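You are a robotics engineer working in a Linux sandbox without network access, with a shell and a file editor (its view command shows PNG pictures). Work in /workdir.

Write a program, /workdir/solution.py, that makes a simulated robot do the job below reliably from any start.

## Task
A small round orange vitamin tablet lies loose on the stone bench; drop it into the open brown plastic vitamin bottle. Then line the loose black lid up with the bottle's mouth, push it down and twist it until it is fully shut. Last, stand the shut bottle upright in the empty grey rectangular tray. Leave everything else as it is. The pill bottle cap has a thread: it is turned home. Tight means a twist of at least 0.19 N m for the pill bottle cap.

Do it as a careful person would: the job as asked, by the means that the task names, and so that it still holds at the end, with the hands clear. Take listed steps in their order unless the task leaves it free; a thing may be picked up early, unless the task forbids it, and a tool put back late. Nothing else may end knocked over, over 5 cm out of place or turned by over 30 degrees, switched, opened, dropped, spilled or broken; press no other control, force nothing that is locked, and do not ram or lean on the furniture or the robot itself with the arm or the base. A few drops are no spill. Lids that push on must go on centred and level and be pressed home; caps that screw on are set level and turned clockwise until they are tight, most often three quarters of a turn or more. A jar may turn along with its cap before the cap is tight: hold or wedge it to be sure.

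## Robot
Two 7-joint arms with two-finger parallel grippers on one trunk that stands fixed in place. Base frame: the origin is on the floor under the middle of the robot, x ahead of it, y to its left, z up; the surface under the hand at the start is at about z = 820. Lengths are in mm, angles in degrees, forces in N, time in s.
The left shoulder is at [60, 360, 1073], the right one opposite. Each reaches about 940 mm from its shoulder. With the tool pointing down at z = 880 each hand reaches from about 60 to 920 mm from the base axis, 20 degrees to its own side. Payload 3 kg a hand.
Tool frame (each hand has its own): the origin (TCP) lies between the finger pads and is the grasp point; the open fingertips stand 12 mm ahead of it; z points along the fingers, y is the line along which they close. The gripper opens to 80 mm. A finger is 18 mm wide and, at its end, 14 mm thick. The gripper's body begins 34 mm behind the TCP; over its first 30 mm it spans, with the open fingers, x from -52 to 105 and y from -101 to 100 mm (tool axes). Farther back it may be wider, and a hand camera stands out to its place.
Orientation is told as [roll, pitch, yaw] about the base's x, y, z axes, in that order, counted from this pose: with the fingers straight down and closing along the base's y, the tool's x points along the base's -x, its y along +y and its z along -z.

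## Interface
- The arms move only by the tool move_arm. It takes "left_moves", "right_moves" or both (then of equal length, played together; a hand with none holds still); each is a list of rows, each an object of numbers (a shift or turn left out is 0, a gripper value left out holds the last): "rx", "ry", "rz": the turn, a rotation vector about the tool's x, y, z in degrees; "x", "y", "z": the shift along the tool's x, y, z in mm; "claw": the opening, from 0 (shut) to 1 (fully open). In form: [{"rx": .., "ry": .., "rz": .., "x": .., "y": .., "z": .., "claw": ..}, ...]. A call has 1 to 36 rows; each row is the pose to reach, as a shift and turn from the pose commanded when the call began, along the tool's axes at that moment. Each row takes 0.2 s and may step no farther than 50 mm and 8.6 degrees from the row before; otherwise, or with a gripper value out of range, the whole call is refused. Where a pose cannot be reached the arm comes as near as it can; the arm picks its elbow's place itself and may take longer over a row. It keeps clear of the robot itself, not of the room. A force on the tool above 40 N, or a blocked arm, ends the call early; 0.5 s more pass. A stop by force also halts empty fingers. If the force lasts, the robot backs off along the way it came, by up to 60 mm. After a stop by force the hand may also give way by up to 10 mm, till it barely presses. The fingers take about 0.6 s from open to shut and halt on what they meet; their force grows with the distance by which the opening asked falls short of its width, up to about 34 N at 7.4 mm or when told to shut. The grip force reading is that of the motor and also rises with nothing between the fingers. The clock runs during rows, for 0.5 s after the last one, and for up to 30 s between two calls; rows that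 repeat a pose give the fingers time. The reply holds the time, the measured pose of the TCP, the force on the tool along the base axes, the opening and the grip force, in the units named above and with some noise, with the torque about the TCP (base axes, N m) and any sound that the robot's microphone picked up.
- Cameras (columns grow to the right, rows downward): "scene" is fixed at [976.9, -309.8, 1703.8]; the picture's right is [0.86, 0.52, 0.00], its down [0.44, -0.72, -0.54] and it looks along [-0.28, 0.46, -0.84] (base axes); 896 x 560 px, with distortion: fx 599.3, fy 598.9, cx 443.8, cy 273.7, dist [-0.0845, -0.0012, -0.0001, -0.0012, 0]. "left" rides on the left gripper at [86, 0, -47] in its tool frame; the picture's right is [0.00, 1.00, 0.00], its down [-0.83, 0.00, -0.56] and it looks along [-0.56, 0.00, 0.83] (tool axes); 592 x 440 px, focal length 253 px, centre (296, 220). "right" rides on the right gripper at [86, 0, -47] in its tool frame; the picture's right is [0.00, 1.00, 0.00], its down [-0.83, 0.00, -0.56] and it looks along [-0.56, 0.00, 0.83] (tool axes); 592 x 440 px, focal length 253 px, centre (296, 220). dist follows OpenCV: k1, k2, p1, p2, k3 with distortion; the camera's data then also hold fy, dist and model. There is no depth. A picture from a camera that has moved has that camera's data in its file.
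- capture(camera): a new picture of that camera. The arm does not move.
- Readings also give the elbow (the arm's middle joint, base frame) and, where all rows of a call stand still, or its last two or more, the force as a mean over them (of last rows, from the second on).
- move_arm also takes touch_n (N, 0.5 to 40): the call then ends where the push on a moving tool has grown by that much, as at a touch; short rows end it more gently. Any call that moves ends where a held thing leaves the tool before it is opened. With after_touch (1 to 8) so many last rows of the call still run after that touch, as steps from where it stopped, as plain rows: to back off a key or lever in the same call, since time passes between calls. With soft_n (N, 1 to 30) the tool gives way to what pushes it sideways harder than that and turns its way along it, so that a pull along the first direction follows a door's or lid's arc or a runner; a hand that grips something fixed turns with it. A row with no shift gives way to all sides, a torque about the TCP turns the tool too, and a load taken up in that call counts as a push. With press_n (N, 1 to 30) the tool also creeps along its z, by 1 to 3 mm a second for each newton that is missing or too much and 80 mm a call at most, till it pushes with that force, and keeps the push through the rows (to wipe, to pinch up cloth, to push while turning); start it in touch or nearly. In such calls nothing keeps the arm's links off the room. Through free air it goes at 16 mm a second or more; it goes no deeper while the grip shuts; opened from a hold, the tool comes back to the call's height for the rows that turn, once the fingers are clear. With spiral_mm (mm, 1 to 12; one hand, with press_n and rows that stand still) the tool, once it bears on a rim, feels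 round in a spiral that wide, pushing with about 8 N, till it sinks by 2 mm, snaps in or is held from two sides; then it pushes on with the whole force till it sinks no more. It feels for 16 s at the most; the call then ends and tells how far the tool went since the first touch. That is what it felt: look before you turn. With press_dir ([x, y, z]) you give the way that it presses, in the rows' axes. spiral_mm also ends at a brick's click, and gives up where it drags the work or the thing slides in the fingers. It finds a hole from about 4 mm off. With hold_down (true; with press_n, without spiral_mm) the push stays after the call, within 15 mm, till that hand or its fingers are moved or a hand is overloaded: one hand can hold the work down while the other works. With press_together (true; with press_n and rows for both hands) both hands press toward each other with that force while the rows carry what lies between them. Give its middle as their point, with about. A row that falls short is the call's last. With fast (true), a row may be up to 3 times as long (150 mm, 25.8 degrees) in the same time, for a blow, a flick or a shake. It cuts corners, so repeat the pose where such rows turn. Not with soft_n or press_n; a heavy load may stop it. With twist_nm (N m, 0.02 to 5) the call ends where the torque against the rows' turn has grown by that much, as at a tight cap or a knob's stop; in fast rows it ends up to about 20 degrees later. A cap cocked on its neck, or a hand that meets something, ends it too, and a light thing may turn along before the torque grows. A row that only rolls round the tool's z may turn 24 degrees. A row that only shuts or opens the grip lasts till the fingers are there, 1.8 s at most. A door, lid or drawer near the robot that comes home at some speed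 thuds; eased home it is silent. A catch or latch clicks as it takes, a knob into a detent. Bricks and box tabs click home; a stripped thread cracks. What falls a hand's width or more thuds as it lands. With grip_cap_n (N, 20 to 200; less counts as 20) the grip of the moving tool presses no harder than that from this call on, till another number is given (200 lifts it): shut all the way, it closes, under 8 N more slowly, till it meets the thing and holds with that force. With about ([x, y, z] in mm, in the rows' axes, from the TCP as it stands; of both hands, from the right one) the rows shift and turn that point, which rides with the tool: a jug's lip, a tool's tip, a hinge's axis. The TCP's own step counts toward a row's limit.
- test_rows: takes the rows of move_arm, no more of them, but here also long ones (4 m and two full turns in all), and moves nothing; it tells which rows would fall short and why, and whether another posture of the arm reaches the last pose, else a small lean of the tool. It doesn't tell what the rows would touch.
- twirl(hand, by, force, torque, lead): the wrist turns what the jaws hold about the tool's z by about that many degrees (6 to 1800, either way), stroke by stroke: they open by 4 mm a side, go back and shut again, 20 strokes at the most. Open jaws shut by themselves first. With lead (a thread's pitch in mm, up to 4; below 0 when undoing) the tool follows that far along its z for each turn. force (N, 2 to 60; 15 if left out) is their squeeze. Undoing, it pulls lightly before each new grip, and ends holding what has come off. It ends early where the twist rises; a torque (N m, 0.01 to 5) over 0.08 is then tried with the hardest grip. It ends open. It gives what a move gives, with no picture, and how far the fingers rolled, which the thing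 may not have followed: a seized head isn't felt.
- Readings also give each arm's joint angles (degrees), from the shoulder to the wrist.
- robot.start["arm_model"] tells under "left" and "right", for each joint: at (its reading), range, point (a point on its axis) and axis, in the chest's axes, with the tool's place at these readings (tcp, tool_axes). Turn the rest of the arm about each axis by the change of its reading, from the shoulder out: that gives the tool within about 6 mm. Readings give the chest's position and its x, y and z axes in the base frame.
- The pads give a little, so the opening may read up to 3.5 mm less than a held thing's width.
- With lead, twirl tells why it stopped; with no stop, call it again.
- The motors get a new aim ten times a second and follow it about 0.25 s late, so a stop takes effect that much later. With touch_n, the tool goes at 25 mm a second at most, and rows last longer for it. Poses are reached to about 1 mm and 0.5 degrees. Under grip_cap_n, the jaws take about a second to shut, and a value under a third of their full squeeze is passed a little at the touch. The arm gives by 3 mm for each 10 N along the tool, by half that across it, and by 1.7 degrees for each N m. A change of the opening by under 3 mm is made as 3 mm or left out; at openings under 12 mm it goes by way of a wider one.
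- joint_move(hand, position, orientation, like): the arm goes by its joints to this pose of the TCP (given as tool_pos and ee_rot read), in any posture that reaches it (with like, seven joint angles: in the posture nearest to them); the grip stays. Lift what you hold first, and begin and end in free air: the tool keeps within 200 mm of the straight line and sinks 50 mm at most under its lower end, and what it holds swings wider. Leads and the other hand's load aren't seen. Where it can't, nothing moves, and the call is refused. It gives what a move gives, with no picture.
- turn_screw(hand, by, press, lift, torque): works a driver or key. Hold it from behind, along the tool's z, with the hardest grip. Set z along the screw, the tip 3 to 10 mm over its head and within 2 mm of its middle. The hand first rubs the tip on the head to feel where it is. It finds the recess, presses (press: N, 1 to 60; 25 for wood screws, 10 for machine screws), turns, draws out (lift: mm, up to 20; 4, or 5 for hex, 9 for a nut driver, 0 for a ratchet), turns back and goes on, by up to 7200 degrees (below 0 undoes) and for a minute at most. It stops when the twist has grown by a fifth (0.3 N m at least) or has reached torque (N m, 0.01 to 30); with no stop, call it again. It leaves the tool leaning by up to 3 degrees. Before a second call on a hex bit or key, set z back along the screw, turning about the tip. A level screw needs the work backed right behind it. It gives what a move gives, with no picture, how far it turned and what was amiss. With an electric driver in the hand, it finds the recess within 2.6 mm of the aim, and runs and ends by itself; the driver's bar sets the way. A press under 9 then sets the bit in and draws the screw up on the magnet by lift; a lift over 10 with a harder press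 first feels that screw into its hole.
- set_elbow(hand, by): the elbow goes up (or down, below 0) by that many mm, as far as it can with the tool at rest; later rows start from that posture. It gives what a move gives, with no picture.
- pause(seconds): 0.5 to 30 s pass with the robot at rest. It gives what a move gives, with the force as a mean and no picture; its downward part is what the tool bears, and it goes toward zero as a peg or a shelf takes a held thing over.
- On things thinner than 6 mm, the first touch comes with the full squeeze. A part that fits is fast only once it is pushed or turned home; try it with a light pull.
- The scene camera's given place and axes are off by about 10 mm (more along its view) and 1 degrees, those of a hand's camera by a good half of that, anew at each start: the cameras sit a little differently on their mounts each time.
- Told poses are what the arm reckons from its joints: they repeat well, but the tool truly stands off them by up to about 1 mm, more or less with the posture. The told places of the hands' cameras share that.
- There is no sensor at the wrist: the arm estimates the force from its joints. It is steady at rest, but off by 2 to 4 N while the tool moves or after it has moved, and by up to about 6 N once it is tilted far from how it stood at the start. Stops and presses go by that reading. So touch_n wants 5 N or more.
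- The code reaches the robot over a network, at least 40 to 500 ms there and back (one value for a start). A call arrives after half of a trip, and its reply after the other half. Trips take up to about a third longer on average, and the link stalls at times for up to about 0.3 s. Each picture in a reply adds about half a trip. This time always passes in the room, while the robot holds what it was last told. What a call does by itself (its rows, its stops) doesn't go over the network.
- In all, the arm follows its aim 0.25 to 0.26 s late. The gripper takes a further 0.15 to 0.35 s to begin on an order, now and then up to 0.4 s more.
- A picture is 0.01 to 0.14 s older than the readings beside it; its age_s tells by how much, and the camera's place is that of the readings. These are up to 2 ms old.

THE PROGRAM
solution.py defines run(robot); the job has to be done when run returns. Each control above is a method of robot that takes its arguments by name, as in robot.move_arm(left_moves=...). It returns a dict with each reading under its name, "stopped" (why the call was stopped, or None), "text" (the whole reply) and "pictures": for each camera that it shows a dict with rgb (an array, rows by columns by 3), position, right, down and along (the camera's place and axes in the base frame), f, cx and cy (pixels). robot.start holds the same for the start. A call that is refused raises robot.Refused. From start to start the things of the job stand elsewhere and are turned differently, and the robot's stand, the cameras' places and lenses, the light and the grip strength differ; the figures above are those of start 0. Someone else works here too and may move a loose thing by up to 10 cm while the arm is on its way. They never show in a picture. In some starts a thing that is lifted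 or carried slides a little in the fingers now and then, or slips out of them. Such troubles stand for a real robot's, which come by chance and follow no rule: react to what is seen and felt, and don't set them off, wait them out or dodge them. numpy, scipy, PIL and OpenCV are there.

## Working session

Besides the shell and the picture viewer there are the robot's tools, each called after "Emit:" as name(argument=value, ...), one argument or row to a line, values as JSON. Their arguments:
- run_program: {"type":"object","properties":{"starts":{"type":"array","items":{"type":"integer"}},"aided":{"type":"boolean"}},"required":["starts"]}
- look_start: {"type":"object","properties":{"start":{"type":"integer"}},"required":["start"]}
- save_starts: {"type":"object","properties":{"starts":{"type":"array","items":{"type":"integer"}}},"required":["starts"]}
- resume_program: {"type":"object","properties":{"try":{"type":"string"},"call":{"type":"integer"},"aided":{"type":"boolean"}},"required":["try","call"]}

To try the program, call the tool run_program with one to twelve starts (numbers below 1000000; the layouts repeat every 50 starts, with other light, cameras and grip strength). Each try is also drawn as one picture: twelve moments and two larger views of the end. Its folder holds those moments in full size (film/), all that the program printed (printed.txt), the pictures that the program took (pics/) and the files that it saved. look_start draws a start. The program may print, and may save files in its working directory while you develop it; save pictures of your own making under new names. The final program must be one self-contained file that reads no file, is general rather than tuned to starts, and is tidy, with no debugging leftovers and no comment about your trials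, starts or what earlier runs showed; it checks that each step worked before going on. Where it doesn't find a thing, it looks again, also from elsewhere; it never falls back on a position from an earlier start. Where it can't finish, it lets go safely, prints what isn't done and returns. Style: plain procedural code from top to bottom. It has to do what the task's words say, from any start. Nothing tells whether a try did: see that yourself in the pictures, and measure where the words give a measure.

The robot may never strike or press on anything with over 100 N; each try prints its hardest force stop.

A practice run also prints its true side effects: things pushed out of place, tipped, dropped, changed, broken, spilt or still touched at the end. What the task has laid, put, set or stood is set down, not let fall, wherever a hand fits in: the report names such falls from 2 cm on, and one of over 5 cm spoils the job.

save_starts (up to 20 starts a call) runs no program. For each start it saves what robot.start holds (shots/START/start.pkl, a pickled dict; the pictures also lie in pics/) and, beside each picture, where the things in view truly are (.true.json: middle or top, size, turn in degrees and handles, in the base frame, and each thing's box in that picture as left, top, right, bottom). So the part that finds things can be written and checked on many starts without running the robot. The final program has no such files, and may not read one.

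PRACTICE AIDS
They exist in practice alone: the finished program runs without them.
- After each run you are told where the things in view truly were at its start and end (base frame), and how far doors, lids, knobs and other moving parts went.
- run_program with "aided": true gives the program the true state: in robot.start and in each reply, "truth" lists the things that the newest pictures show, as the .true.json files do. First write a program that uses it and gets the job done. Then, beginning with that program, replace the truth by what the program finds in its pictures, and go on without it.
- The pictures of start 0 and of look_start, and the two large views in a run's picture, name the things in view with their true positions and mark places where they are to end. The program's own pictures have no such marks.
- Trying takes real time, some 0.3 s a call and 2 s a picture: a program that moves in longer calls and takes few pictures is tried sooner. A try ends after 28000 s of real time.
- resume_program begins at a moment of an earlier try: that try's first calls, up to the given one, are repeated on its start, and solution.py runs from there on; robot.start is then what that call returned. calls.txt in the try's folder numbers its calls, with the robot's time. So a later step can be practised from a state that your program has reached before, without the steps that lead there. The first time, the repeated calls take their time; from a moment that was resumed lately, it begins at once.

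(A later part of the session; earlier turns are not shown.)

```bash
cd /workdir && cat src/motion.py && cat src/debug.py
```

```text
# ---------------------------------------------------------------- moving

def rotation(yaw, pitch):
    """The tool's axes: turned by yaw, the fingers leaning by pitch from straight down toward the yaw's direction."""
    return Rotation.from_euler("ZY", [yaw, -pitch], degrees=True).as_matrix() @ DOWN


def tool(hand):
    axes = Rotation.from_euler("xyz", readings[hand + "_ee_rot"], degrees=True).as_matrix() @ DOWN
    return np.array(readings[hand + "_tool_pos"], float), axes


def attitude(hand):
    axes = tool(hand)[1]
    yaw = wound[hand] + (bearing(axes[:, 1]) - 90 - wound[hand] + 180) % 360 - 180
    return yaw, np.degrees(np.arctan2(axes[:2, 2] @ unit(yaw), -axes[2, 2]))


def gap_of(hand):
    return readings[hand + "_width"]


def play(hand, rows, **options):
    readings.update(robot.move_arm(**{hand + "_moves": rows}, **options))
    return readings["stopped"]


def move(hand, point=None, yaw=None, pitch=None, gap=None, step=40, **options):
    """Goes in a straight line. With touch_n it tells whether it touched; any other stop is a setback."""
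    point = tool(hand)[0] if point is None else np.array(point, float)
    goal = np.array([now if wanted is None else wanted for wanted, now in zip((yaw, pitch), attitude(hand))])
    share = 0
    while share < 1:
        (start, axes), angles = tool(hand), np.array(attitude(hand))
        count = int(max(np.linalg.norm(point - start) / step, np.abs(goal - angles).sum() / 8)) + 1
        rows = []
        for share in np.arange(1, min(count, 35) + 1) / count:
            turn = Rotation.from_matrix(axes.T @ rotation(*(angles + share * (goal - angles)))).as_rotvec(degrees=True)
            rows.append(dict(zip(("x", "y", "z", "rx", "ry", "rz"), [*map(float, (point - start) @ axes * share),
                                                                     *map(float, turn)])))
            if gap is not None:
                rows[-1]["claw"] = gap / 80
        stopped = play(hand, rows + rows[-1:], **options)
        moved = 1 - np.linalg.norm(point - tool(hand)[0]) / max(np.linalg.norm(point - start), 1e-6)
        wound[hand] = angles[0] + (np.clip(moved, 0, share) if stopped else share) * (goal[0] - angles[0])
        if hand in held and gap_of(hand) < held[hand]["gap"] - 8:
            raise Setback(f"the {held.pop(hand)['name']} slipped out of the fingers")
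        if stopped and "touch_n" in options and "left the tool" not in stopped:
            return True
        if stopped:
            raise Setback(f"the {hand} hand was stopped: {stopped}")
    if np.linalg.norm(point - tool(hand)[0]) > 12:
        raise Setback(f"the {hand} hand fell short of where it was sent")
    return False


def settle(hand, point, yaw, pitch):
    """Goes to a pose and takes out what error is left."""
    for _ in range(4):
        move(hand, point, yaw, pitch, step=12)
        if distance(tool(hand)[0], point) < 0.25:
            break


def travel(hand, point, yaw, pitch=0, gap=None):
    """Takes an empty hand to a pose by way of free air."""
    start = tool(hand)[0]
    if distance(start, point) > 30 or abs(yaw - attitude(hand)[0]) > 20:
        if start[2] < CRUISE - 5:
            move(hand, drawn_in(hand, at_height(start, CRUISE), *attitude(hand)))
        move(hand, drawn_in(hand, at_height(point, max(point[2], CRUISE)), yaw, pitch), yaw, pitch, gap)
    if np.linalg.norm(tool(hand)[0] - point) > 3 or abs(yaw - attitude(hand)[0]) > 2:
        move(hand, point, yaw, pitch, gap)


def back_off(hand, by):
    point, axes = tool(hand)
    move(hand, point - by * axes[:, 2], step=20)


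def park(hand):
    travel(hand, np.array([480, 380 * SIDE[hand], 1120]), 0, 0, 80)


def other(hand):
    return "left" if hand == "right" else "right"


def set_jaws(hand, gap, force=200):
    play(hand, [{"claw": float(gap) / 80}] * 2, grip_cap_n=force)


def grasp(hand, name, width, force=GENTLE):
    set_jaws(hand, 0, force)
    if not width - 4 < gap_of(hand) < width + 2.5:
        raise Setback(f"the fingers shut to {gap_of(hand):.0f} mm, not on the {name}")


def look(hand):
    return make_view(robot.capture(camera=hand)["pictures"][hand], hand, tool(hand), gap_of(hand))


# ---------------------------------------------------------------- choosing poses

def azimuth(hand, point):
    return bearing(point[:2] - SHOULDER[hand][:2])


def stretch(hand, point, yaw, pitch):
    """How far the wrist's middle is from the shoulder in that pose."""
    along = rotation(yaw, pitch)[:, 2]
    arm = point - 207 * along - SHOULDER[hand]
    return np.hypot(arm @ along, np.linalg.norm(np.cross(arm, along)) - 88)


def reaches(hand, point, yaw, pitch):
    """Whether the wrist's place is in easy reach and its last joint well within its range."""
    return stretch(hand, point, yaw, pitch) < 700 and -200 < SIDE[hand] * (yaw - azimuth(hand, point)) < 110


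def drawn_in(hand, point, yaw, pitch):
    """The point, or if that is too far the nearest one toward the shoulder."""
    return point - at_height(unit(azimuth(hand, point)), 0) * max(stretch(hand, point, yaw, pitch) - 705, 0) * 1.1


def hand_points(gap):
    """Points on the outside of the fingers, the gripper's body, the camera and the wrist, in the tool's axes."""
    fingers = [(x, side * (gap / 2 + y), z) for x in (-9, 9) for side in (-1, 1)
               for y, z in ((0, 12), (14, 12), (18, -10), (35, -30))]
    body = [(side * x, y, z) for side in (-1, 1) for x, z in ((20, -34), (27, -75)) for y in np.linspace(-101, 101, 13)]
    fittings = [(x, y, z) for y in (-16, 16) for x, z in ((-53, -42), (-53, -78), (-35, -42), (95, -47),
                                                          (109, -65), (72, -61), (50, -80))]
    wrist = [(*50 * unit(angle), z) for angle in range(0, 360, 45) for z in (-110, -160, -210)]
    return np.array(fingers + body + fittings + wrist)


def crowding(points, apart_from, margin):
    """A cost that grows as points come within a margin of things, or within 8 mm above them."""
    heights = points[:, 2] - BENCH
    cells = (points[:, :2] - MAP_CORNER) / 4
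    level = np.maximum(heights - 8, 0) // 10
    gaps = map_coordinates(room["free"], [level, cells[:, 0], cells[:, 1]], order=0, mode="nearest")
    cost = 0.2 * (np.maximum(margin - gaps, 0) ** 2).sum()
    for name, place in known.items():
        if name in apart_from:
            continue
        if name == "tray":
            beside, top = np.abs(outside_tray(points, place)) - 2, TRAY_RIM - BENCH
        elif is_lying(place):
            beside, top = distance(points.T, place) - height_of(name) / 2 - 10, 2 * radius_of(name)
        else:
            beside, top = distance(points.T, place) - radius_of(name), height_of(name)
        cost += (np.maximum(margin - np.maximum(beside, (heights - top) * margin / 8), 0) ** 2).sum()
    return cost


def hand_crowding(point, yaw, pitch, gap, apart_from):
    points = point + hand_points(gap) @ rotation(yaw, pitch).T
    return crowding(points, apart_from, 20) + 1e4 * (points[16:, 2].min() < BENCH + 5)


def choose_grip(name, points, gap, hands=("left", "right"), most_pitch=40):
    """The hand, yaw and pitch that serve best at all these points: in reach, leaning little, clear of things."""
    choices = []
    for hand, swing in itertools.product(hands, range(-100, 101, 10)):
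        yaw = np.mean([azimuth(hand, point) for point in points]) + swing
        for pitch in range(0, most_pitch + 1, 4):
            if all(reaches(hand, point, yaw, pitch) for point in points):
                cost = sum(hand_crowding(point, yaw, pitch, gap, [name]) for point in points)
                cost += 4 * pitch + 0.2 * abs(swing) + 0.3 * distance(points[0], SHOULDER[hand])
                choices.append((cost, hand, yaw, pitch))
                break
    return min(choices)[1:] if choices else None


def carry_height(name, start, end):
    """The lowest lift that takes a thing over what lies between two places, and a cost for that way."""
    way = np.linspace(start[:2], end[:2], int(distance(start, end) / 10) + 2)
    return min((crowding(np.c_[way, np.full(len(way), BENCH + lift)], [name], radius_of(name) + 8) + lift, lift)
               for lift in (9, 15, 25, 48, 95))[::-1]


import pickle, builtins, traceback, time as _time
OUT=[]; VIEWS=[]
class _D(list):
    def append(self,x):
        if x[0] in('hold','seat','twist'): OUT.append('        '+' '.join(map(str,x)))
        elif x[0]!='tray' and x[2]>.35: OUT.append('            '+' '.join(map(str,x)))
DEBUG=_D()
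np.set_printoptions(precision=1,suppress=True)
def print(*a):
    OUT.append('>>> '+' '.join(map(str,a))); builtins.print(round(readings.get('time',0)),*a)
_play,_make,_run,_find=play,make_view,run,find
NCALL=[0]
def play(hand,rows,**o):
    s=_play(hand,rows,**o); r=readings; NCALL[0]+=1
    fs=[f.name for f in traceback.extract_stack()[:-1] if f.name not in('run','move','<module>')][-3:]
    ex=[l for l in r['text'].split('\n') if not l.startswith(('left_','right_','time','chest','left joints','right joints','left joint','right joint'))]
    OUT.append(f"{NCALL[0]:3d} {r['time']:6.1f} {'/'.join(fs)} {hand[0]} {r[hand+'_tool_pos']} {np.round(attitude(hand))} F{r[hand+'_wrist_force']} w{r[hand+'_width']} g{r[hand+'_gripper_force']} q{np.round(r[hand+'_joint angles']).astype(int)} {ex or ''}")
    if ex and any(w in ' '.join(ex) for w in('thud','crack','left the')): builtins.print(round(r['time']),ex)
    return s
def make_view(picture,hand,pose,gap):
    NCALL[0]+=1; OUT.append(f'{NCALL[0]:3d} view {len(VIEWS)} {hand}')
    VIEWS.append(dict(pic=picture,hand=hand,pose=pose,gap=gap,done=set(done),known=dict(known),held=pickle.loads(pickle.dumps(held)),tag=[f.name for f in traceback.extract_stack()[:-1]][-4:]))
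    return _make(picture,hand,pose,gap)
def find(name,views,*a):
    p=_find(name,views,*a); OUT.append(f'        find {name} in {len(views)} -> {p}'); return p
def run(r):
    try: _run(r)
    except Exception: builtins.print(traceback.format_exc()); OUT.append(traceback.format_exc())
    finally:
        open('out.txt','w').write('\n'.join(OUT)+'\n'); pickle.dump(dict(views=VIEWS,mount=mount,room=room),open('log.pkl','wb'))
```

```bash
cd /workdir && cat src/job.py; ls; ls runs
```

```text
# ---------------------------------------------------------------- looking round

def sweep(hand, poses):
    """Pictures of the hand's half of the bench; the poses are given for the left hand."""
    park(other(hand))
    views = []
    for x, y, z, yaw, pitch in poses:
        travel(hand, np.array([x, y * SIDE[hand], z]), yaw * SIDE[hand], pitch, 80)
        views.append(look(hand))
    return views


def first_survey():
    """Calibrates both hand cameras, finds the things and maps what else stands on the bench."""
    views = []
    for hand in ("right", "left"):
        mount[hand] = np.zeros(6)
        own = sweep(hand, SURVEY)
        if not calibrate(hand, own):
            own += sweep(hand, SECOND_SURVEY)
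            if not calibrate(hand, own):
                raise Setback(f"the {hand} camera could not be calibrated")
        views += own
    heights, room["front"] = height_map(views)
    find_all(views)
    cells = MAP_CORNER + 4 * np.indices(heights.shape).transpose(1, 2, 0)
    for name, place in known.items():
        heights[outside_tray(cells, place) < 45 if name == "tray"
                else distance(cells.transpose(2, 0, 1), place) < radius_of(name) + 32] = 0
    room["free"] = 4 * np.array([cv2.distanceTransform((heights <= max(level, 20)).astype(np.uint8), cv2.DIST_L2, 3)
                                 for level in range(0, 140, 10)]).clip(0, 100)


def needed():
    return ["tray", "bottle"] + ["cap"] * ("cap on" not in done) + ["tablet"] * ("tablet in" not in done)


def find_all(views):
    """Finds the things anew, and looks from other places for any that is missing."""
    known.clear()
    for poses in (None, SECOND_SURVEY, THIRD_SURVEY):
        if poses:
            views = sweep("left", poses) + sweep("right", poses)
        for name in needed():
            place = known[name] if name in known else find(name, views)
            if place is not None:
                known[name] = place
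        if len(known) == len(needed()):
            break
    if "tablet in" in done and "cap on" not in done:
        spilt = find("tablet", views)
        if spilt is not None:
            known["tablet"] = spilt
            done.discard("tablet in")


def where(name):
    if name not in known:
        raise Setback(f"the {name} was not found")
    return known[name]


def look_at(hand, name):
    """Takes a new look at a thing and tells how far it is from where it was thought to be."""
    view, before = look(hand), where(name)
    if hand in held:
        mask_out(view, np.vstack(held_solid(hand, held[hand]["offset"], 1.5)))
    place = find(name, [view], before, 140)
    if place is None:
        raise Setback(f"the {name} is not where it was")
    known[name] = place
    return distance(place, before) + 100 * (len(place) != len(before))


# ---------------------------------------------------------------- picking up and setting down

def grip_point(name, place, yaw, pitch):
    """Where the tool's middle goes to hold a standing thing."""
    if name == "bottle":
        return at_height(place, floor_at(place) + 58)
    tips = at_height(place, floor_at(place) + (1 if name == "tablet" else 6) + 9 * np.sin(np.radians(pitch)))
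    return tips - 12 * rotation(yaw, pitch)[:, 2]


def home_in(hand, name, aim, yaw, pitch, gap):
    """Brings the open hand over a thing with two looks on the way; False if the thing has been moved."""
    park(other(hand))
    along = rotation(yaw, pitch)[:, 2]
    top = 0 if is_lying(known[name]) else max(height_of(name) - 58, 0)
    travel(hand, aim() - (90 + top) * along, yaw, pitch, gap)
    if look_at(hand, name) > 12:
        return False
    move(hand, aim() - (36 + top) * along, yaw, pitch, gap, step=20)
    return look_at(hand, name) < 5


def pick(hand, name, yaw, pitch):
    """Grips a standing thing where it stands; False if it has been moved."""
    def aim():
        return grip_point(name, known[name], yaw, pitch)

    if not home_in(hand, name, aim, yaw, pitch, JAWS[name]):
        return False
    along = rotation(yaw, pitch)[:, 2]
    if name == "tablet":
        move(hand, aim() - 9 * along, yaw, pitch, step=12, touch_n=12)
        move(hand, aim() + 4 * along, yaw, pitch, step=2, touch_n=6)
        if tool(hand)[0][2] > aim()[2] + 2.5:
            raise Setback("the fingers met something before they reached the tablet")
        move(hand, at_height(aim(), tool(hand)[0][2] + 0.8), yaw, pitch)
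    elif move(hand, aim(), yaw, pitch, step=8, touch_n=10):
        raise Setback(f"the fingers met something before they reached the {name}")
    grasp(hand, name, 2 * radius_of(name))
    take(hand, name, at_height(known[name], floor_at(known[name])), UP)
    return True


def take(hand, name, foot, axis):
    """Notes how a thing that has just been gripped sits in the hand."""
    point, axes = tool(hand)
    x, _, z = (foot - point) @ axes
    held[hand] = {"name": name, "gap": gap_of(hand), "from": known.pop(name), "axis": axis @ axes,
                  "offset": np.array([x, 0, z, 0])}


def held_pose(hand, offset):
    """The held thing's foot and axis, from its shift in the tool's axes and its swing between the pads."""
    point, axes = tool(hand)
    swung = axes @ Rotation.from_euler("y", offset[3], degrees=True).as_matrix()
    return point + swung @ offset[:3], swung @ held[hand]["axis"]


def held_solid(hand, offset, margin=0):
    shape = [[(height + margin * np.sign(height - 3), radius + margin) for height, radius in part]
             for part in shape_of(held[hand]["name"])]
    return solid(shape, *held_pose(hand, offset))


def check_hold(hand):
    """Measures anew how the held thing sits, as it may have slid; tells its foot and its tilt."""
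    view, offset = look(hand), held[hand]["offset"]
    mask_fingers(view, 0.5)
    level, share = fit_solid([view], lambda xy: held_solid(hand, [*xy, *offset[2:]]), offset[:2], (3,))
    free, free_share = fit_solid([view], lambda numbers: held_solid(hand, numbers), offset, (10, 6, 3))
    DEBUG.append(("hold", offset.round(1), level.round(2), round(share, 2), free.round(1), round(free_share, 2)))
    slid = free_share > share + 0.1 or distance(level, offset) > 1.5
    if slid and free_share > 0.5 and np.abs(free - offset)[:3].max() < 15:
        held[hand]["offset"] = free
    elif share > 0.5:
        held[hand]["offset"] = np.array([*level, *offset[2:]])
    foot, axis = held_pose(hand, held[hand]["offset"])
    return foot, np.degrees(np.arccos(min(axis[2], 1)))


def carry(hand, place, z, step=25, **options):
    """Moves the held thing's foot to a place and a height."""
    foot = held_pose(hand, held[hand]["offset"])[0]
    return move(hand, tool(hand)[0] + at_height(foot if place is None else place, z) - foot, step=step, **options)


def set_down(hand, place):
    """Lowers the held thing till it stands at a place, lets go and draws the hand away."""
    name, floor = held[hand]["name"], floor_at(place)
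    if held_pose(hand, held[hand]["offset"])[0][2] > floor + 12:
        carry(hand, place, floor + 8, step=6, touch_n=7)
    touched = carry(hand, place, floor - 8, step=2, touch_n=6)
    foot = held_pose(hand, held[hand]["offset"])[0]
    if not touched or foot[2] > floor + 14:
        carry(hand, None, foot[2] + 10)
        raise Setback(f"the {name} did not come to rest at the height of the bench")
    let_go(hand)
    known[name] = foot[:2]


def let_go(hand):
    name = held.pop(hand)["name"]
    set_jaws(hand, JAWS[name])
    back_off(hand, 60 if name == "bottle" else 40)


def shift(name, place):
    """Moves a standing thing to another place on the bench, no higher than it has to."""
    start = known[name]
    grip = choose_grip(name, [grip_point(name, point, 0, 0) for point in (start, place)], JAWS[name])
    if grip is None:
        raise Setback(f"the {name} is out of reach")
    hand, yaw, pitch = grip
    lift = carry_height(name, start, place)[0]
    if pick(hand, name, yaw, pitch):
        carry(hand, None, BENCH + lift, step=10)
        carry(hand, place, BENCH + lift)
        set_down(hand, place)


# ---------------------------------------------------------------- a place to work

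def holder_pose(place, heading):
    """The right hand holds the bottle's body from the side that the heading points to."""
    return at_height(place, BENCH + 47), heading, -75


def turner_pose(place, heading, turned):
    """The left hand holds the cap from the far side and swings round the bottle's axis."""
    return at_height(place, BENCH + 85), heading + 16 - turned, 60


def twisting_cost(place, heading):
    loose = ["bottle", "cap", "tablet"]
    poses = [holder_pose(place, heading)] + [turner_pose(place, heading, turned) for turned in (0, STROKE)]
    return abs(heading + 90) + sum(hand_crowding(point - back * rotation(yaw, pitch)[:, 2], yaw, pitch, 60, loose)
                                   for point, yaw, pitch in poses for back in (0, 35))


def spot_cost(place):
    """How poor a place is for the bottle while the steps that are left are done on it."""
    cost = min(twisting_cost(place, heading) for heading in HEADINGS)
    cost += 10 * max(room["front"] + 60 - place[0], 0) + 10 * max(place[0] - 750, place[1] - 30, -200 - place[1], 0)
    cost += 1e3 * (outside_tray(place, where("tray")) < 50)
    if "cap on" not in done:
        cost += 1e3 * (not reaches("left", at_height(place, MOUTH + 65), 0, 0))
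        cost += sum(10 * max(95 - distance(place, known[name]), 0) for name in ("cap", "tablet") if name in known)
    return cost


def bottle_is_ready():
    """Whether the bottle stands where both hands can work on it; if not, it is brought there."""
    place = where("bottle")
    if not is_lying(place) and spot_cost(place) < 120:
        return True
    spots = [np.array(spot, float) for spot in itertools.product(range(620, 751, 15), range(-200, 31, 15))]
    spot = min(spots, key=lambda spot: spot_cost(spot) + carry_height("bottle", place, spot)[1]
               + 0.1 * distance(spot, place) + max(room["front"] + 110 - spot[0], 0))
    if is_lying(place):
        stand_up("bottle", spot)
    elif spot_cost(place) < spot_cost(spot) + 60:
        return True
    else:
        shift("bottle", spot)
    return False


def stand_up(name, spot):
    raise Setback(f"the {name} lies on its side")


# ---------------------------------------------------------------- the four steps

def over_mouth(hand, height, yaw, pitch):
    """Takes the held thing over the bottle and follows the bottle if that has been moved."""
    for _ in range(4):
        goal = at_height(known["bottle"], MOUTH + height)
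        if is_lying(known["bottle"]) or not reaches(hand, goal, yaw, pitch):
            break
        move(hand, goal, yaw, pitch, step=25)
        foot, tilt = check_hold(hand)
        if look_at(hand, "bottle") < 4:
            return foot, tilt
    raise Setback("the bottle is no longer where this hand can work on it")


def drop_tablet():
    if not bottle_is_ready():
        return
    grip = choose_grip("tablet", [grip_point("tablet", where("tablet"), 0, 0)], JAWS["tablet"])
    if grip is None:
        raise Setback("the tablet is out of reach")
    hand, yaw, pitch = grip
    if not pick(hand, "tablet", yaw, pitch):
        return
    carry(hand, None, MOUTH + 15, step=20)
    _, yaw, pitch = choose_grip("bottle", [at_height(known["bottle"], MOUTH + 45)], 20, [hand])
    over_mouth(hand, 45, yaw, pitch)
    carry(hand, known["bottle"], MOUTH + 4 + 9 * np.sin(np.radians(pitch)), step=10, touch_n=8)
    if look_at(hand, "bottle") > 3:
        raise Setback("the tablet is not over the bottle's mouth")
    del held[hand]
    set_jaws(hand, 30)
    back_off(hand, 30)
    travel(hand, at_height(known["bottle"] + 80 * unit(yaw), CRUISE), yaw, pitch, 80)
    if find("tablet", [look(hand)]) is not None:
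        raise Setback("the tablet fell beside the bottle")
    done.add("tablet in")


def seat_cap(yaw):
    """Lines the held cap up with the mouth and lowers it; if it lands on the rim, tries a little to one side."""
    for nudges in (((0, 0), (0.8, 0), (-0.8, 0)), ((0, 0), (0, 0.8), (0, -0.8)),
                   ((1.6, 0), (-1.6, 0), (1, 1), (-1, -1)), ((1, -1), (-1, 1), (2.4, 0), (-2.4, 0))):
        foot, tilt = over_mouth("left", 65, yaw, 0)
        if tilt > 3:
            raise Setback("the cap has slid and sits askew in the fingers")
        point, axes = tool("left")
        for nudge in nudges:
            level = at_height(known["bottle"], MOUTH) + point - foot + axes @ [*nudge, 0]
            settle("left", level + 2.5 * UP, yaw, 0)
            move("left", level - 16 * UP, yaw, 0, step=2, touch_n=7)
            DEBUG.append(("seat", nudge, (tool("left")[0] - level).round(1)))
            if tool("left")[0][2] < level[2] - 14:
                raise Setback("the cap met no bottle")
            if tool("left")[0][2] < level[2] - 6:
                return
    raise Setback("the cap does not go over the bottle's neck")


def put_cap_on():
    if not bottle_is_ready():
        return
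    place = where("cap")
    grip = choose_grip("cap", [grip_point("cap", place, 0, 0)], JAWS["cap"], ["left"], 0)
    if grip is None:
        spots = [known["bottle"] + 120 * unit(angle) for angle in range(60, 121, 15)]
        shift("cap", min(spots, key=lambda spot: carry_height("cap", spot, spot)[1]))
        return
    if not pick("left", "cap", *grip[1:]):
        return
    carry("left", None, MOUTH + 15, step=20)
    yaw = azimuth("left", known["bottle"]) + 104
    seat_cap(yaw)
    set_jaws("left", 0)
    rows = [{}] * 3 + [{"rz": 8.0 * count} for count in range(1, 34)]
    stopped = play("left", rows, press_n=20, about=[*map(float, held["left"]["offset"][:2]), 0.0])
    wound["left"] = yaw - (130 if stopped else 264)
    del held["left"]
    done.add("cap on")
    play("left", [{"z": -4.0}, {"z": -8.0}, {"z": -12.0}])
    set_jaws("left", JAWS["bottle"])
    back_off("left", 50)
    look_at("left", "bottle")


def twist():
    """Half the difference of the two wrists' torques about the bottle's axis."""
    return (readings["left_ft_torque"][2] - readings["right_ft_torque"][2]) / 2


def tighten_cap():
    if not bottle_is_ready():
        return
    heading = min(HEADINGS, key=lambda heading: twisting_cost(known["bottle"], heading))
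    park("right")
    travel("left", at_height(known["bottle"], MOUTH + 65), heading + 16, 0, JAWS["bottle"])
    if look_at("left", "bottle") > 8:
        return
    seen_by_left = known["bottle"]
    travel("left", at_height(seen_by_left - 110 * unit(heading), CRUISE), heading + 16)
    point, yaw, pitch = holder_pose(known["bottle"], heading)
    along = rotation(yaw, pitch)[:, 2]
    travel("right", at_height(point - 90 * along, CRUISE), yaw + 25, -15, 80)
    move("right", point - 90 * along + 60 * UP, yaw, pitch)
    move("right", point - 70 * along, yaw, pitch, step=15)
    if look_at("right", "bottle") > 5:
        withdraw("right")
        return
    if move("right", holder_pose(known["bottle"], heading)[0], yaw, pitch, step=8, touch_n=12):
        raise Setback("the right hand met something on its way to the bottle")
    grasp("right", "bottle", 43, 200)
    point, yaw, pitch = turner_pose(seen_by_left, heading, 0)
    move("left", point - 70 * rotation(yaw, pitch)[:, 2], yaw, pitch)
    if move("left", point, yaw, pitch, step=8, touch_n=12):
        raise Setback("the left hand met something on its way to the cap")
    for _ in range(10):
        grasp("left", "cap", 37, 200)
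        slack = twist()
        for turned in range(3, STROKE + 1, 3):
            move("left", *turner_pose(seen_by_left, heading, turned))
            DEBUG.append(("twist", turned, round(twist() - slack, 2)))
            if twist() - slack > TIGHT:
                done.add("cap tight")
                break
        set_jaws("left", JAWS["bottle"])
        if "cap tight" in done:
            break
        move("left", *turner_pose(seen_by_left, heading, 0))
    withdraw("left")
    withdraw("right")
    if "cap tight" not in done:
        raise Setback("the cap turns without getting tight")


def withdraw(hand):
    """Opens an empty hand, draws it back along its fingers and brings it upright in free air."""
    if gap_of(hand) < 60 and tool(hand)[0][2] < MOUTH + 30:
        set_jaws(hand, min(gap_of(hand) + 25, 80))
    if tool(hand)[0][2] < CRUISE - 30:
        back_off(hand, 70)
        move(hand, drawn_in(hand, tool(hand)[0] + 60 * UP, *attitude(hand)))
    yaw, pitch = attitude(hand)
    if abs(pitch) > 45:
        move(hand, at_height(tool(hand)[0], CRUISE + 10), yaw - 25 * SIDE[hand] * (pitch < 0), 0)


def spot_in_tray():
    """The middle of the tray, or a place nearer to the robot in it if the middle is far."""
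    tray = where("tray")
    spots = [tray[:2] + along * unit(tray[2]) for along in (0, -30, 30, -55, 55)]
    return min(spots, key=lambda spot: max(distance(spot, SHOULDER["left"]), 760) + max(room["front"] + 40 - spot[0], 0))


def stand_in_tray():
    if is_lying(where("bottle")):
        bottle_is_ready()
        return
    points = [grip_point("bottle", place, 0, 0) for place in (known["bottle"], spot_in_tray())]
    grip = choose_grip("bottle", points, JAWS["bottle"])
    if grip is None:
        if bottle_is_ready():
            raise Setback("the tray is out of reach")
        return
    hand, yaw, pitch = grip
    if not pick(hand, "bottle", yaw, pitch):
        return
    carry(hand, None, TRAY_RIM + 15, step=15)
    for _ in range(4):
        check_hold(hand)
        carry(hand, None, TRAY_RIM + 15)
        carry(hand, spot_in_tray(), TRAY_RIM + 15)
        if look_at(hand, "tray") < 20:
            break
    else:
        raise Setback("the tray does not stay in one place")
    check_hold(hand)
    set_down(hand, spot_in_tray())
    travel(hand, at_height(tool(hand)[0] - 20 * unit(yaw), CRUISE + 30), yaw, pitch, 80)
    look_at(hand, "tray")
    look_at(hand, "bottle")
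    if not is_lying(known["bottle"]) and outside_tray(known["bottle"], known["tray"]) < -20:
        done.add("in tray")


def free_hands():
    """Puts back whatever a hand still holds and takes both hands clear of the bench."""
    for hand in ("left", "right"):
        try:
            if hand in held and gap_of(hand) > held[hand]["gap"] - 8:
                place = held[hand]["from"]
                carry(hand, None, max(held_pose(hand, held[hand]["offset"])[0][2], MOUTH + 12), step=15)
                carry(hand, place, MOUTH + 12)
                set_down(hand, place[:2])
        except (Setback, robot.Refused) as trouble:
            print("While putting it back:", trouble)
        held.pop(hand, None)
        try:
            withdraw(hand)
            park(hand)
        except (Setback, robot.Refused) as trouble:
            print("While drawing back:", trouble)


def run(given_robot):
    global robot
    robot = given_robot
    for state in (readings, room, known, held, done):
        state.clear()
    readings.update(robot.start)
    wound.update(left=0.0, right=0.0)
    steps = {"tablet in": drop_tablet, "cap on": put_cap_on, "cap tight": tighten_cap, "in tray": stand_in_tray}
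    setbacks, unsure = 0, False
    for _ in range(40):
        try:
            if "free" not in room:
                first_survey()
            elif unsure:
                find_all(sweep("left", SURVEY) + sweep("right", SURVEY))
            unsure = False
            next(step for name, step in steps.items() if name not in done)()
        except (Setback, robot.Refused) as trouble:
            print("Setback:", trouble)
            free_hands()
            setbacks, unsure = setbacks + 1, True
        if len(done) == len(steps) or setbacks > 8:
            break
    free_hands()
    missing = [name for name in steps if name not in done]
    print("Not done: " + ", ".join(missing) if missing else "The shut bottle stands in the tray with the tablet in it.")
build.sh
e1.py
e2.py
e3.py
e4.py
e5.py
e6.py
kin.py
lib0.py
lib1.py
mont.py
mounts.pkl
ov.py
ov2.py
pics
runs
shots
solution.py
src
start0
t1.py
t2.py
t3.py
t4.py
t5.py
t6.py
t7.py
t8.py
t9.py
tab.py
v
vis.py
002_start7
003_start7
004_start7
005_start7
006_start0
006_start1
006_start2
007_start10
007_start11
007_start12
007_start13
007_start3
007_start4
007_start5
007_start6
007_start8
007_start9
008_start7
009_start13
010_start50
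010_start63
011_start50
011_start63
```

```bash
cd /workdir && grep -n spiral *.py | head; cut -c1-210 runs/011_start63/out.txt | sed -n 1,260p | grep -v "^            " | sed -n 60,175p
```

```text
e4.py:114:        note(robot.move_arm(left_moves=[{}]*3,press_n=12,spiral_mm=5),h,'spiral'); look(h,'spiral')
 49 view 17 left
        find cap in 1 -> [681.3  29.8]
 50   82.1 _run_code/put_cap_on/pick l [681.3, 29.9, 838.0] [-28.  -0.] F[0.0, -0.6, 0.1] w54.0 g0.1 q[27 44  2 89 -1 48  0] 
 51   84.2 pick/grasp/set_jaws l [681.3, 29.8, 838.1] [-28.  -0.] F[0.7, -0.9, 0.1] w36.7 g19.2 q[27 44  2 89 -1 47  0] 
 52   86.1 _run_code/put_cap_on/carry l [681.1, 29.9, 933.3] [-28.  -0.] F[-0.2, -0.3, 0.0] w36.7 g19.2 q[26 35  2 88 -1 57  0] 
 53   89.3 put_cap_on/seat_cap/over_mouth l [648.0, -110.4, 965.0] [65.  0.] F[-0.4, 0.1, -0.5] w36.7 g19.2 q[ 46  44 -11  69   8  67 100] 
 54 view 18 left
        hold [-0.1  0.  18.1  0. ] [-0.4  0.2] 1.0 [ 0.1  0.2 17.6  0.2] 1.0
 55 view 19 left
        find bottle in 1 -> [ 648.5 -109.4]
 56   91.7 put_cap_on/seat_cap/settle l [648.8, -109.5, 920.8] [66. -0.] F[-1.5, -0.3, -0.2] w36.7 g19.8 q[ 46  47 -11  71   9  63 100] 
 57   92.7 put_cap_on/seat_cap/settle l [648.0, -109.5, 920.5] [66.  0.] F[-1.0, -0.4, -0.3] w36.7 g19.0 q[ 46  47 -11  71   9  63 100] 
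 58   93.8 put_cap_on/seat_cap/settle l [648.0, -109.5, 920.2] [65. -0.] F[-0.9, -0.7, 0.0] w36.7 g19.7 q[ 46  47 -11  71   9  63 100] 
 59   94.9 put_cap_on/seat_cap/settle l [648.3, -110.2, 920.3] [66.  0.] F[-0.9, -0.7, -0.5] w36.7 g19.0 q[ 46  47 -11  70   9  63 100] 
 60   96.6 _run_code/put_cap_on/seat_cap l [649.1, -110.5, 918.0] [66.  0.] F[-0.6, -1.2, -0.2] w36.7 g19.1 q[ 46  48 -11  70   9  63 100] ["stopped in row 6 (left hand): the force on the tool changed by as muc
        seat (0, 0) [ 0.7 -0.7 -0.1]
 61   97.7 put_cap_on/seat_cap/settle l [647.6, -110.1, 920.3] [66. -0.] F[-0.4, -1.3, -0.5] w36.7 g19.4 q[ 46  47 -11  71   9  62 100] 
 62   98.7 put_cap_on/seat_cap/settle l [647.9, -110.5, 920.9] [66. -0.] F[-0.6, -1.1, -0.6] w36.7 g19.0 q[ 46  47 -11  71   9  63 100] 
 63  100.5 _run_code/put_cap_on/seat_cap l [648.6, -110.9, 917.9] [65.  0.] F[-1.2, -1.0, 0.0] w36.7 g19.3 q[ 46  47 -11  70   9  63 100] ["stopped in row 5 (left hand): the force on the tool changed by as much
        seat (0.8, 0) [ 0.6 -0.4 -0.2]
 64  101.5 put_cap_on/seat_cap/settle l [647.9, -108.9, 921.1] [65.  0.] F[-1.5, -1.0, -0.8] w36.7 g19.4 q[ 46  47 -11  71   9  63 100] 
 65  102.6 put_cap_on/seat_cap/settle l [649.1, -108.6, 919.7] [66.  0.] F[-1.7, -0.9, -0.3] w36.7 g19.3 q[ 46  47 -11  71   9  63 100] 
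 66  103.7 put_cap_on/seat_cap/settle l [648.6, -109.6, 921.0] [65.  0.] F[-1.2, -0.9, -0.4] w36.7 g19.5 q[ 46  47 -11  71   9  63 100] 
 67  104.7 put_cap_on/seat_cap/settle l [648.5, -109.6, 921.0] [65.  0.] F[-1.3, -0.9, -0.5] w36.7 g19.5 q[ 46  47 -11  71   9  63 100] 
 68  106.5 _run_code/put_cap_on/seat_cap l [649.8, -108.9, 917.9] [66. -1.] F[-1.4, -1.5, -0.3] w36.7 g19.4 q[ 45  47 -10  71   9  63 100] ["stopped in row 6 (left hand): the force on the tool changed by as muc
        seat (-0.8, 0) [ 1.1  0.2 -0.2]
 69  107.7 put_cap_on/seat_cap/over_mouth l [647.4, -109.3, 965.7] [65.  0.] F[-0.7, -1.0, 0.3] w36.7 g19.6 q[ 46  44 -11  68   8  68 100] 
 70 view 20 left
        hold [-0.4  0.2 18.1  0. ] [-0.6  0.3] 0.99 [ 0.1  0.3 17.5  0.4] 1.0
 71 view 21 left
        find bottle in 1 -> [ 648.4 -109.7]
 72  110.1 put_cap_on/seat_cap/settle l [648.6, -110.2, 920.3] [66. -0.] F[-0.9, -1.0, 0.6] w36.7 g19.1 q[ 46  47 -10  71   9  63 100] 
 73  111.2 put_cap_on/seat_cap/settle l [648.6, -110.2, 920.4] [66. -0.] F[-0.8, -1.0, 0.7] w36.7 g18.9 q[ 46  47 -10  71   9  63 100] 
 74  112.3 put_cap_on/seat_cap/settle l [648.0, -111.2, 920.5] [65. -0.] F[-0.6, -0.6, 0.5] w36.7 g18.8 q[ 46  47 -10  70   9  63 100] 
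 75  113.3 put_cap_on/seat_cap/settle l [648.8, -110.8, 920.3] [66.  0.] F[-0.7, -0.3, 0.6] w36.7 g19.2 q[ 46  48 -11  70   8  64 100] 
 76  115.1 _run_code/put_cap_on/seat_cap l [649.1, -110.8, 918.4] [66. -0.] F[-0.6, -0.5, 0.7] w36.7 g18.6 q[ 46  47 -10  71   9  63 100] ["stopped in row 6 (left hand): the force on the tool changed by as much
        seat (0, 0) [ 0.6 -0.3  0.3]
 77  116.2 put_cap_on/seat_cap/settle l [647.3, -109.8, 920.4] [66. -0.] F[-0.4, -0.3, 0.7] w36.7 g19.2 q[ 46  47 -10  71   8  63 100] 
 78  117.3 put_cap_on/seat_cap/settle l [647.6, -110.3, 921.1] [65.  0.] F[-0.7, -0.6, 0.3] w36.7 g18.9 q[ 46  47 -10  71   8  63 100] 
 79  120.0 _run_code/put_cap_on/seat_cap l [647.9, -110.3, 908.9] [65.  0.] F[-0.3, -0.3, 0.8] w36.7 g19.6 q[ 46  48 -10  71   9  62 100] ["stopped in row 10 (left hand): the force on the tool changed by as muc
        seat (0, 0.8) [ 0.1 -0.1 -9.2]
 80  121.1 _run_code/put_cap_on/set_jaws l [647.9, -110.3, 908.9] [65.  0.] F[-0.3, -0.1, 0.5] w36.2 g38.6 q[ 46  48 -10  71   9  62 100] 
 81  128.9 _run_module_as_main/_run_code/put_cap_on l [650.3, -109.7, 905.5] [161.  -1.] F[-1.6, 1.4, 17.1] w36.2 g39.3 q[  16   53   34   70  -30   64 -146] 
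 82  130.2 _run_module_as_main/_run_code/put_cap_on l [648.6, -109.1, 905.9] [-199.    0.] F[0.3, -1.6, -0.6] w36.2 g38.9 q[  16   53   34   70  -30   65 -147] 
 83  131.6 _run_code/put_cap_on/set_jaws l [648.4, -109.1, 905.9] [-199.    0.] F[-0.2, -1.3, -1.2] w64.3 g0.0 q[  16   53   34   70  -30   65 -147] 
 84  133.1 _run_code/put_cap_on/back_off l [648.0, -108.9, 955.2] [-199.    0.] F[0.0, 0.1, 0.3] w64.3 g0.1 q[  16   50   35   68  -28   70 -148] 
 85 view 22 left
        find bottle in 1 -> [ 647.4 -108.9]
 86  134.9 _run_code/tighten_cap/travel l [648.6, -109.0, 1000.7] [-199.    0.] F[-0.7, -0.5, 0.7] w64.3 g0.1 q[  17   48   36   65  -27   75 -149] 
 87  139.0 _run_code/tighten_cap/travel l [647.8, -108.8, 999.1] [-74.   0.] F[-1.1, -0.1, 0.2] w64.3 g0.0 q[ 28  43  17  66 -12  72 -30] 
 88  140.1 _run_code/tighten_cap/travel l [646.8, -108.7, 965.5] [-74.  -0.] F[-0.5, -0.1, 0.9] w64.3 g0.0 q[ 28  45  16  69 -12  68 -29] 
 89 view 23 left
        find bottle in 1 -> [ 648.6 -109.1]
 90  141.7 _run_code/tighten_cap/travel l [646.7, -108.8, 1000.2] [-74.  -0.] F[-0.4, -1.1, -0.1] w64.3 g0.0 q[ 28  43  16  66 -12  72 -30] 
 91  143.1 _run_code/tighten_cap/travel l [649.1, 0.9, 1000.0] [-74.   0.] F[0.2, -0.9, 0.5] w64.3 g0.0 q[ 18  30  16  89  -9  63 -38] 
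 92  146.1 _run_code/tighten_cap/travel r [648.6, -196.9, 999.7] [-65. -15.] F[0.2, 0.0, 0.0] w79.7 g0.2 q[  6  17   6 107  15  61  69] 
 93  149.2 _run_module_as_main/_run_code/tighten_cap r [649.0, -195.7, 950.8] [-90. -75.] F[0.5, 0.2, 0.8] w79.7 g0.2 q[-14  29  14 112  74  75  41] 
 94  151.1 _run_module_as_main/_run_code/tighten_cap r [648.7, -176.9, 885.4] [-90. -75.] F[1.5, -1.0, -0.9] w79.7 g0.1 q[-12  37  14 110  76  71  36] 
 95 view 24 right
        find bottle in 1 -> [ 648.1 -109.3]
 96  155.2 _run_module_as_main/_run_code/tighten_cap r [647.6, -109.3, 866.2] [-90. -75.] F[-0.1, -0.4, 1.4] w79.7 g0.0 q[ -8  40  17 108  80  65  36] 
 97  157.4 tighten_cap/grasp/set_jaws r [647.5, -109.4, 866.5] [-90. -75.] F[0.0, -1.5, 1.0] w41.0 g38.0 q[ -8  41  17 108  80  65  36] 
 98  160.0 _run_module_as_main/_run_code/tighten_cap l [632.3, -50.8, 940.5] [-74.  60.] F[-1.1, 1.1, 0.2] w64.3 g0.1 q[-26  58  69 115  34  -3 -99] 
 99  163.6 _run_module_as_main/_run_code/tighten_cap l [648.1, -109.3, 904.9] [-74.  60.] F[-1.0, 1.4, 0.4] w64.3 g0.0 q[-14  64  64 104  32  -3 -97] 
100  165.6 tighten_cap/grasp/set_jaws l [648.0, -109.4, 904.8] [-74.  60.] F[-0.9, 1.2, 0.2] w36.2 g39.5 q[-14  64  64 104  32  -3 -97] 
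101  166.7 _run_module_as_main/_run_code/tighten_cap l [648.3, -108.9, 904.9] [-76.  60.] F[-2.3, 0.1, 0.0] w36.2 g40.2 q[-14  63  63 103  31   0 -97] 
        twist 3 0.1
102  167.7 _run_module_as_main/_run_code/tighten_cap l [648.4, -109.3, 904.8] [-80.  60.] F[-3.5, -0.3, 0.8] w36.2 g40.0 q[-14  63  62 102  29   5 -98] 
        twist 6 0.17
103  168.8 _run_module_as_main/_run_code/tighten_cap l [649.2, -109.8, 904.7] [-83.  60.] F[-5.2, 0.1, -0.4] w36.2 g39.6 q[-14  62  61 101  28   9 -98] 
        twist 9 0.15
104  169.8 _run_module_as_main/_run_code/tighten_cap l [648.5, -109.1, 905.0] [-86.  60.] F[-2.9, -1.1, -0.4] w36.2 g39.4 q[-14  62  60 100  27  13 -98] 
        twist 12 0.24
105  170.9 _run_module_as_main/_run_code/tighten_cap l [648.6, -109.2, 905.1] [-89.  60.] F[-3.2, -0.6, -0.3] w36.2 g39.5 q[-14  62  60  99  26  17 -98] 
        twist 15 0.32
106  171.9 _run_module_as_main/_run_code/tighten_cap l [648.6, -109.1, 904.8] [-92.  60.] F[-3.5, -1.2, 0.2] w36.2 g39.7 q[-14  62  59  97  24  21 -99] 
        twist 18 0.35
107  173.0 _run_module_as_main/_run_code/tighten_cap l [648.7, -108.9, 904.7] [-95.  60.] F[-3.5, -1.6, 0.4] w36.2 g39.5 q[-14  62  58  96  23  25 -99] 
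        twist 21 0.43
108  174.1 _run_module_as_main/_run_code/tighten_cap l [648.6, -109.3, 905.2] [-98.  60.] F[-2.7, -0.8, -1.0] w36.2 g39.2 q[-13  62  58  94  22  29 -99] 
        twist 24 0.38
109  175.2 _run_module_as_main/_run_code/tighten_cap l [648.8, -109.0, 904.6] [-100.   60.] F[-2.6, -1.4, 0.4] w36.2 g39.7 q[-12  63  57  92  21  33 -99] 
        twist 27 0.58
110  176.6 _run_code/tighten_cap/set_jaws l [649.0, -107.9, 906.1] [-102.   60.] F[-0.2, 1.0, 0.1] w64.3 g0.1 q[ -12   63   57   91   20   34 -100] 
111  178.2 tighten_cap/withdraw/back_off l [661.4, -48.7, 941.3] [-102.   60.] F[0.0, -0.1, -0.8] w64.3 g0.0 q[ -21   58   59   95   20   39 -100] 
112  179.5 _run_code/tighten_cap/withdraw l [661.5, -48.7, 1000.6] [-102.   60.] F[-0.1, 0.7, -0.6] w64.3 g0.0 q[-23  53  62  95  21  42 -96] 
113  182.0 _run_code/tighten_cap/withdraw l [661.5, -48.6, 1010.5] [-102.   -0.] F[-0.9, -1.3, -0.7] w64.3 g0.0 q[ 14  39  29  76 -19  70 -58] 
114  183.6 tighten_cap/withdraw/set_jaws r [647.4, -109.2, 866.5] [-90. -75.] F[1.8, 1.2, -0.4] w66.2 g0.0 q[ -8  41  17 108  80  65  36] 
115  185.3 tighten_cap/withdraw/back_off r [647.9, -177.0, 884.7] [-90. -75.] F[0.2, -0.2, -1.0] w66.2 g0.1 q[-13  37  14 110  75  71  36] 
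116  186.5 _run_code/tighten_cap/withdraw r [647.5, -176.9, 944.6] [-90. -75.] F[0.9, -0.4, -0.3] w66.2 g0.0 q[-13  30  15 112  75  73  41] 
117  191.8 _run_code/tighten_cap/withdraw r [647.9, -176.9, 1010.8] [-65.  -0.] F[0.7, 0.6, -1.7] w66.2 g0.0 q[-32  24  55 107 -22  60  97] 
118  194.4 home_in/park/travel r [480.1, -379.5, 1120.3] [0. 0.] F[0.2, 0.7, -0.9] w79.9 g0.1 q[-43 -30  35 136  18  71 -18] 
119  197.5 pick/home_in/travel l [648.4, -109.1, 1000.2] [-21.  -0.] F[-0.6, -0.3, -0.6] w64.3 g0.0 q[ 28  43  16  66 -11  72  22] 
120  198.6 pick/home_in/travel l [648.6, -109.3, 994.0] [-21.  -0.] F[-0.5, -0.5, -0.3] w64.3 g0.0 q[ 29  44  16  66 -11  72  23] 
121 view 25 left
        find bottle in 1 -> [ 648.3 -108.9]
122  200.4 stand_in_tray/pick/home_in l [648.1, -108.8, 939.4] [-20.   0.] F[-0.4, -0.3, 0.0] w64.3 g0.1 q[ 28  46  15  71 -12  65  24] 
123 view 26 left
        find bottle in 1 -> [ 648.1 -109. ]
124  204.2 _run_code/stand_in_tray/pick l [647.8, -109.2, 877.9] [-20.   0.] F[-0.7, -0.5, 0.8] w64.3 g0.1 q[ 29  50  14  72 -13  59  24] 
125  206.3 pick/grasp/set_jaws l [647.9, -109.1, 877.7] [-21.   0.] F[0.0, -0.1, -0.1] w42.4 g18.7 q[ 29  50  14  72 -13  59  24] 
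126  207.9 _run_code/stand_in_tray/carry l [648.0, -108.8, 928.2] [-21.  -0.] F[0.0, -0.9, -1.8] w42.4 g18.8 q[ 28  47  15  71 -11  64  23] 
127 view 27 left
        hold [-0.1  0.  57.7  0. ] [-0.7  0.1] 0.51 [ 1.5  0.1 60.4 -4.5] 0.64
128  209.3 _run_code/stand_in_tray/carry l [648.2, -109.0, 929.9] [-21.   0.] F[-0.3, -1.0, -1.3] w42.4 g19.0 q[ 29  47  14  70 -12  64  23] 
129  213.8 _run_code/stand_in_tray/carry l [645.1, 332.9, 929.6] [-20.  -0.] F[-0.6, -0.6, -1.2] w42.4 g19.3 q[ -5  17   8 119  -3  45 -16] 
130 view 28 left
        find tray in 1 -> [650. 330.  33.]
131 view 29 left
        hold [ 1.5  0.1 60.4 -4.5] [1.5 0.2] 0.5 [ 1.9  0.2 61.3 -5.4] 0.51
132  217.3 stand_in_tray/set_down/carry l [647.1, 331.1, 892.9] [-20.  -0.] F[-0.4, -0.2, -1.0] w42.4 g18.6 q[ -4  21   7 119  -4  41 -15] 
133  219.8 stand_in_tray/set_down/carry l [647.6, 331.1, 881.7] [-21.  -0.] F[0.4, -0.5, 0.0] w42.4 g18.2 q[ -4  22   7 119  -5  39 -15] ["stopped in row 9 (left hand): the force on the tool changed by as much 
134  221.2 set_down/let_go/set_jaws l [647.6, 331.1, 881.8] [-21.  -0.] F[0.6, -0.6, 0.0] w64.5 g0.1 q[ -4  22   7 119  -5  39 -15] 
135  222.6 set_down/let_go/back_off l [647.0, 331.1, 942.0] [-21.  -0.] F[0.1, -0.2, 0.3] w64.5 g0.1 q[ -5  16   8 118  -3  46 -16] 
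Traceback (most recent call last):
  File "solution.py", line 1125, in run
```

```bash
cd /workdir && grep -n -i -A3 "spiral" runs/00[2-5]_start7/printed.txt | cut -c1-420 | head -30; sed -n 95,125p e4.py; wc -l src/*.py
```

```text
    move(h,[t[0],t[1],935],yaw,l,step=25); look(h,'lifted tablet')
    for k in range(3):
        b=at(B); move(h,[b[0],b[1],945],yaw,(0,0),step=25,tag='carry'); look(h,'tablet over bottle')
        if np.linalg.norm(b-at(B))<3: break
    move(h,[b[0],b[1],916],step=15); look(h,'tablet at bottle'); grip(h,30)
    move(h,tool(h)[0]+[0,0,30]); move(h,np.array([b[0],b[1],990])-tool(h)[1][:,0]*80,gap=80); look(h,'into bottle')
    park(h)
    h='left'; c=at(C); d=at(B)-c; yaw=az(h,c)+30
    if np.linalg.norm(d[:2])<140: yaw=(np.degrees(np.arctan2(d[1],d[0]))+110)%180-110
    c,l=approach(h,C,838,yaw,60)
    move(h,[c[0],c[1],838],yaw,l,step=10); grip(h,0); look(h,'gripped cap')
    move(h,[c[0],c[1],935],yaw,l,step=25); look(h,'lifted cap')
    yaw=az(h,b)+105
    for k in range(3):
        b=at(B); move(h,[b[0],b[1],950],yaw,(0,0),step=25,tag='carry'); look(h,'cap over bottle')
        if np.linalg.norm(b-at(B))<3: break
    move(h,[b[0],b[1],924],yaw,(0,0),step=15); look(h,'cap at bottle')
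    move(h,[b[0],b[1],900],yaw,(0,0),step=2,touch_n=6,tag='touch'); look(h,'cap on bottle')
    if tool(h)[0][2]>913:
        note(robot.move_arm(left_moves=[{}]*3,press_n=12,spiral_mm=5),h,'spiral'); look(h,'spiral')
    if tool(h)[0][2]>913 or now['left_width']<30: print('FAILED to seat'); return
    note(robot.move_arm(left_moves=[{}]*3+[{'rz':8.*(i+1)} for i in range(33)],press_n=20),h,'screw'); turn[h]-=264; look(h,'screwed')
    note(robot.move_arm(left_moves=[{'z':-4},{'z':-8},{'z':-12}]),h,'unload')
    grip(h,60); move(h,tool(h)[0]+[0,0,40]); move(h,[b[0],b[1],960],70,(0,0)); look(h,'closed bottle')
    r=robot.joint_move(hand='right',position=[480,-300,1020],orientation=[0,-90,55],like=[-15,10,25,140,130,60,-160]); note(r,'right','joint'); print(r['right_joint angles']); turn['right']=55
    u=np.array([np.cos(np.radians(55)),np.sin(np.radians(55))])
    b=at(B); move(h,[b[0],b[1],905],70,(0,0),step=15); grip(h,0); look(h,'gripped bottle')
    move('right',np.r_[b[:2]-u*130,940],55,u*85); print(now['right_joint angles'],now['right_elbow'])
    move(h,[b[0],b[1],985],70,(0,0),step=20); look(h,'lifted bottle'); look('right','side')
    if now['left_width']<30: print('FAILED lost'); return
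    move('right',np.r_[b[:2],935],55,u*85,step=20); print(now['right_joint angles']); grip('right',0); look(h,'both')
   58 src/cal.py
   31 src/debug.py
   34 src/fit.py
   87 src/head.py
  475 src/job.py
  182 src/motion.py
  353 src/vision.py
 1220 total
```

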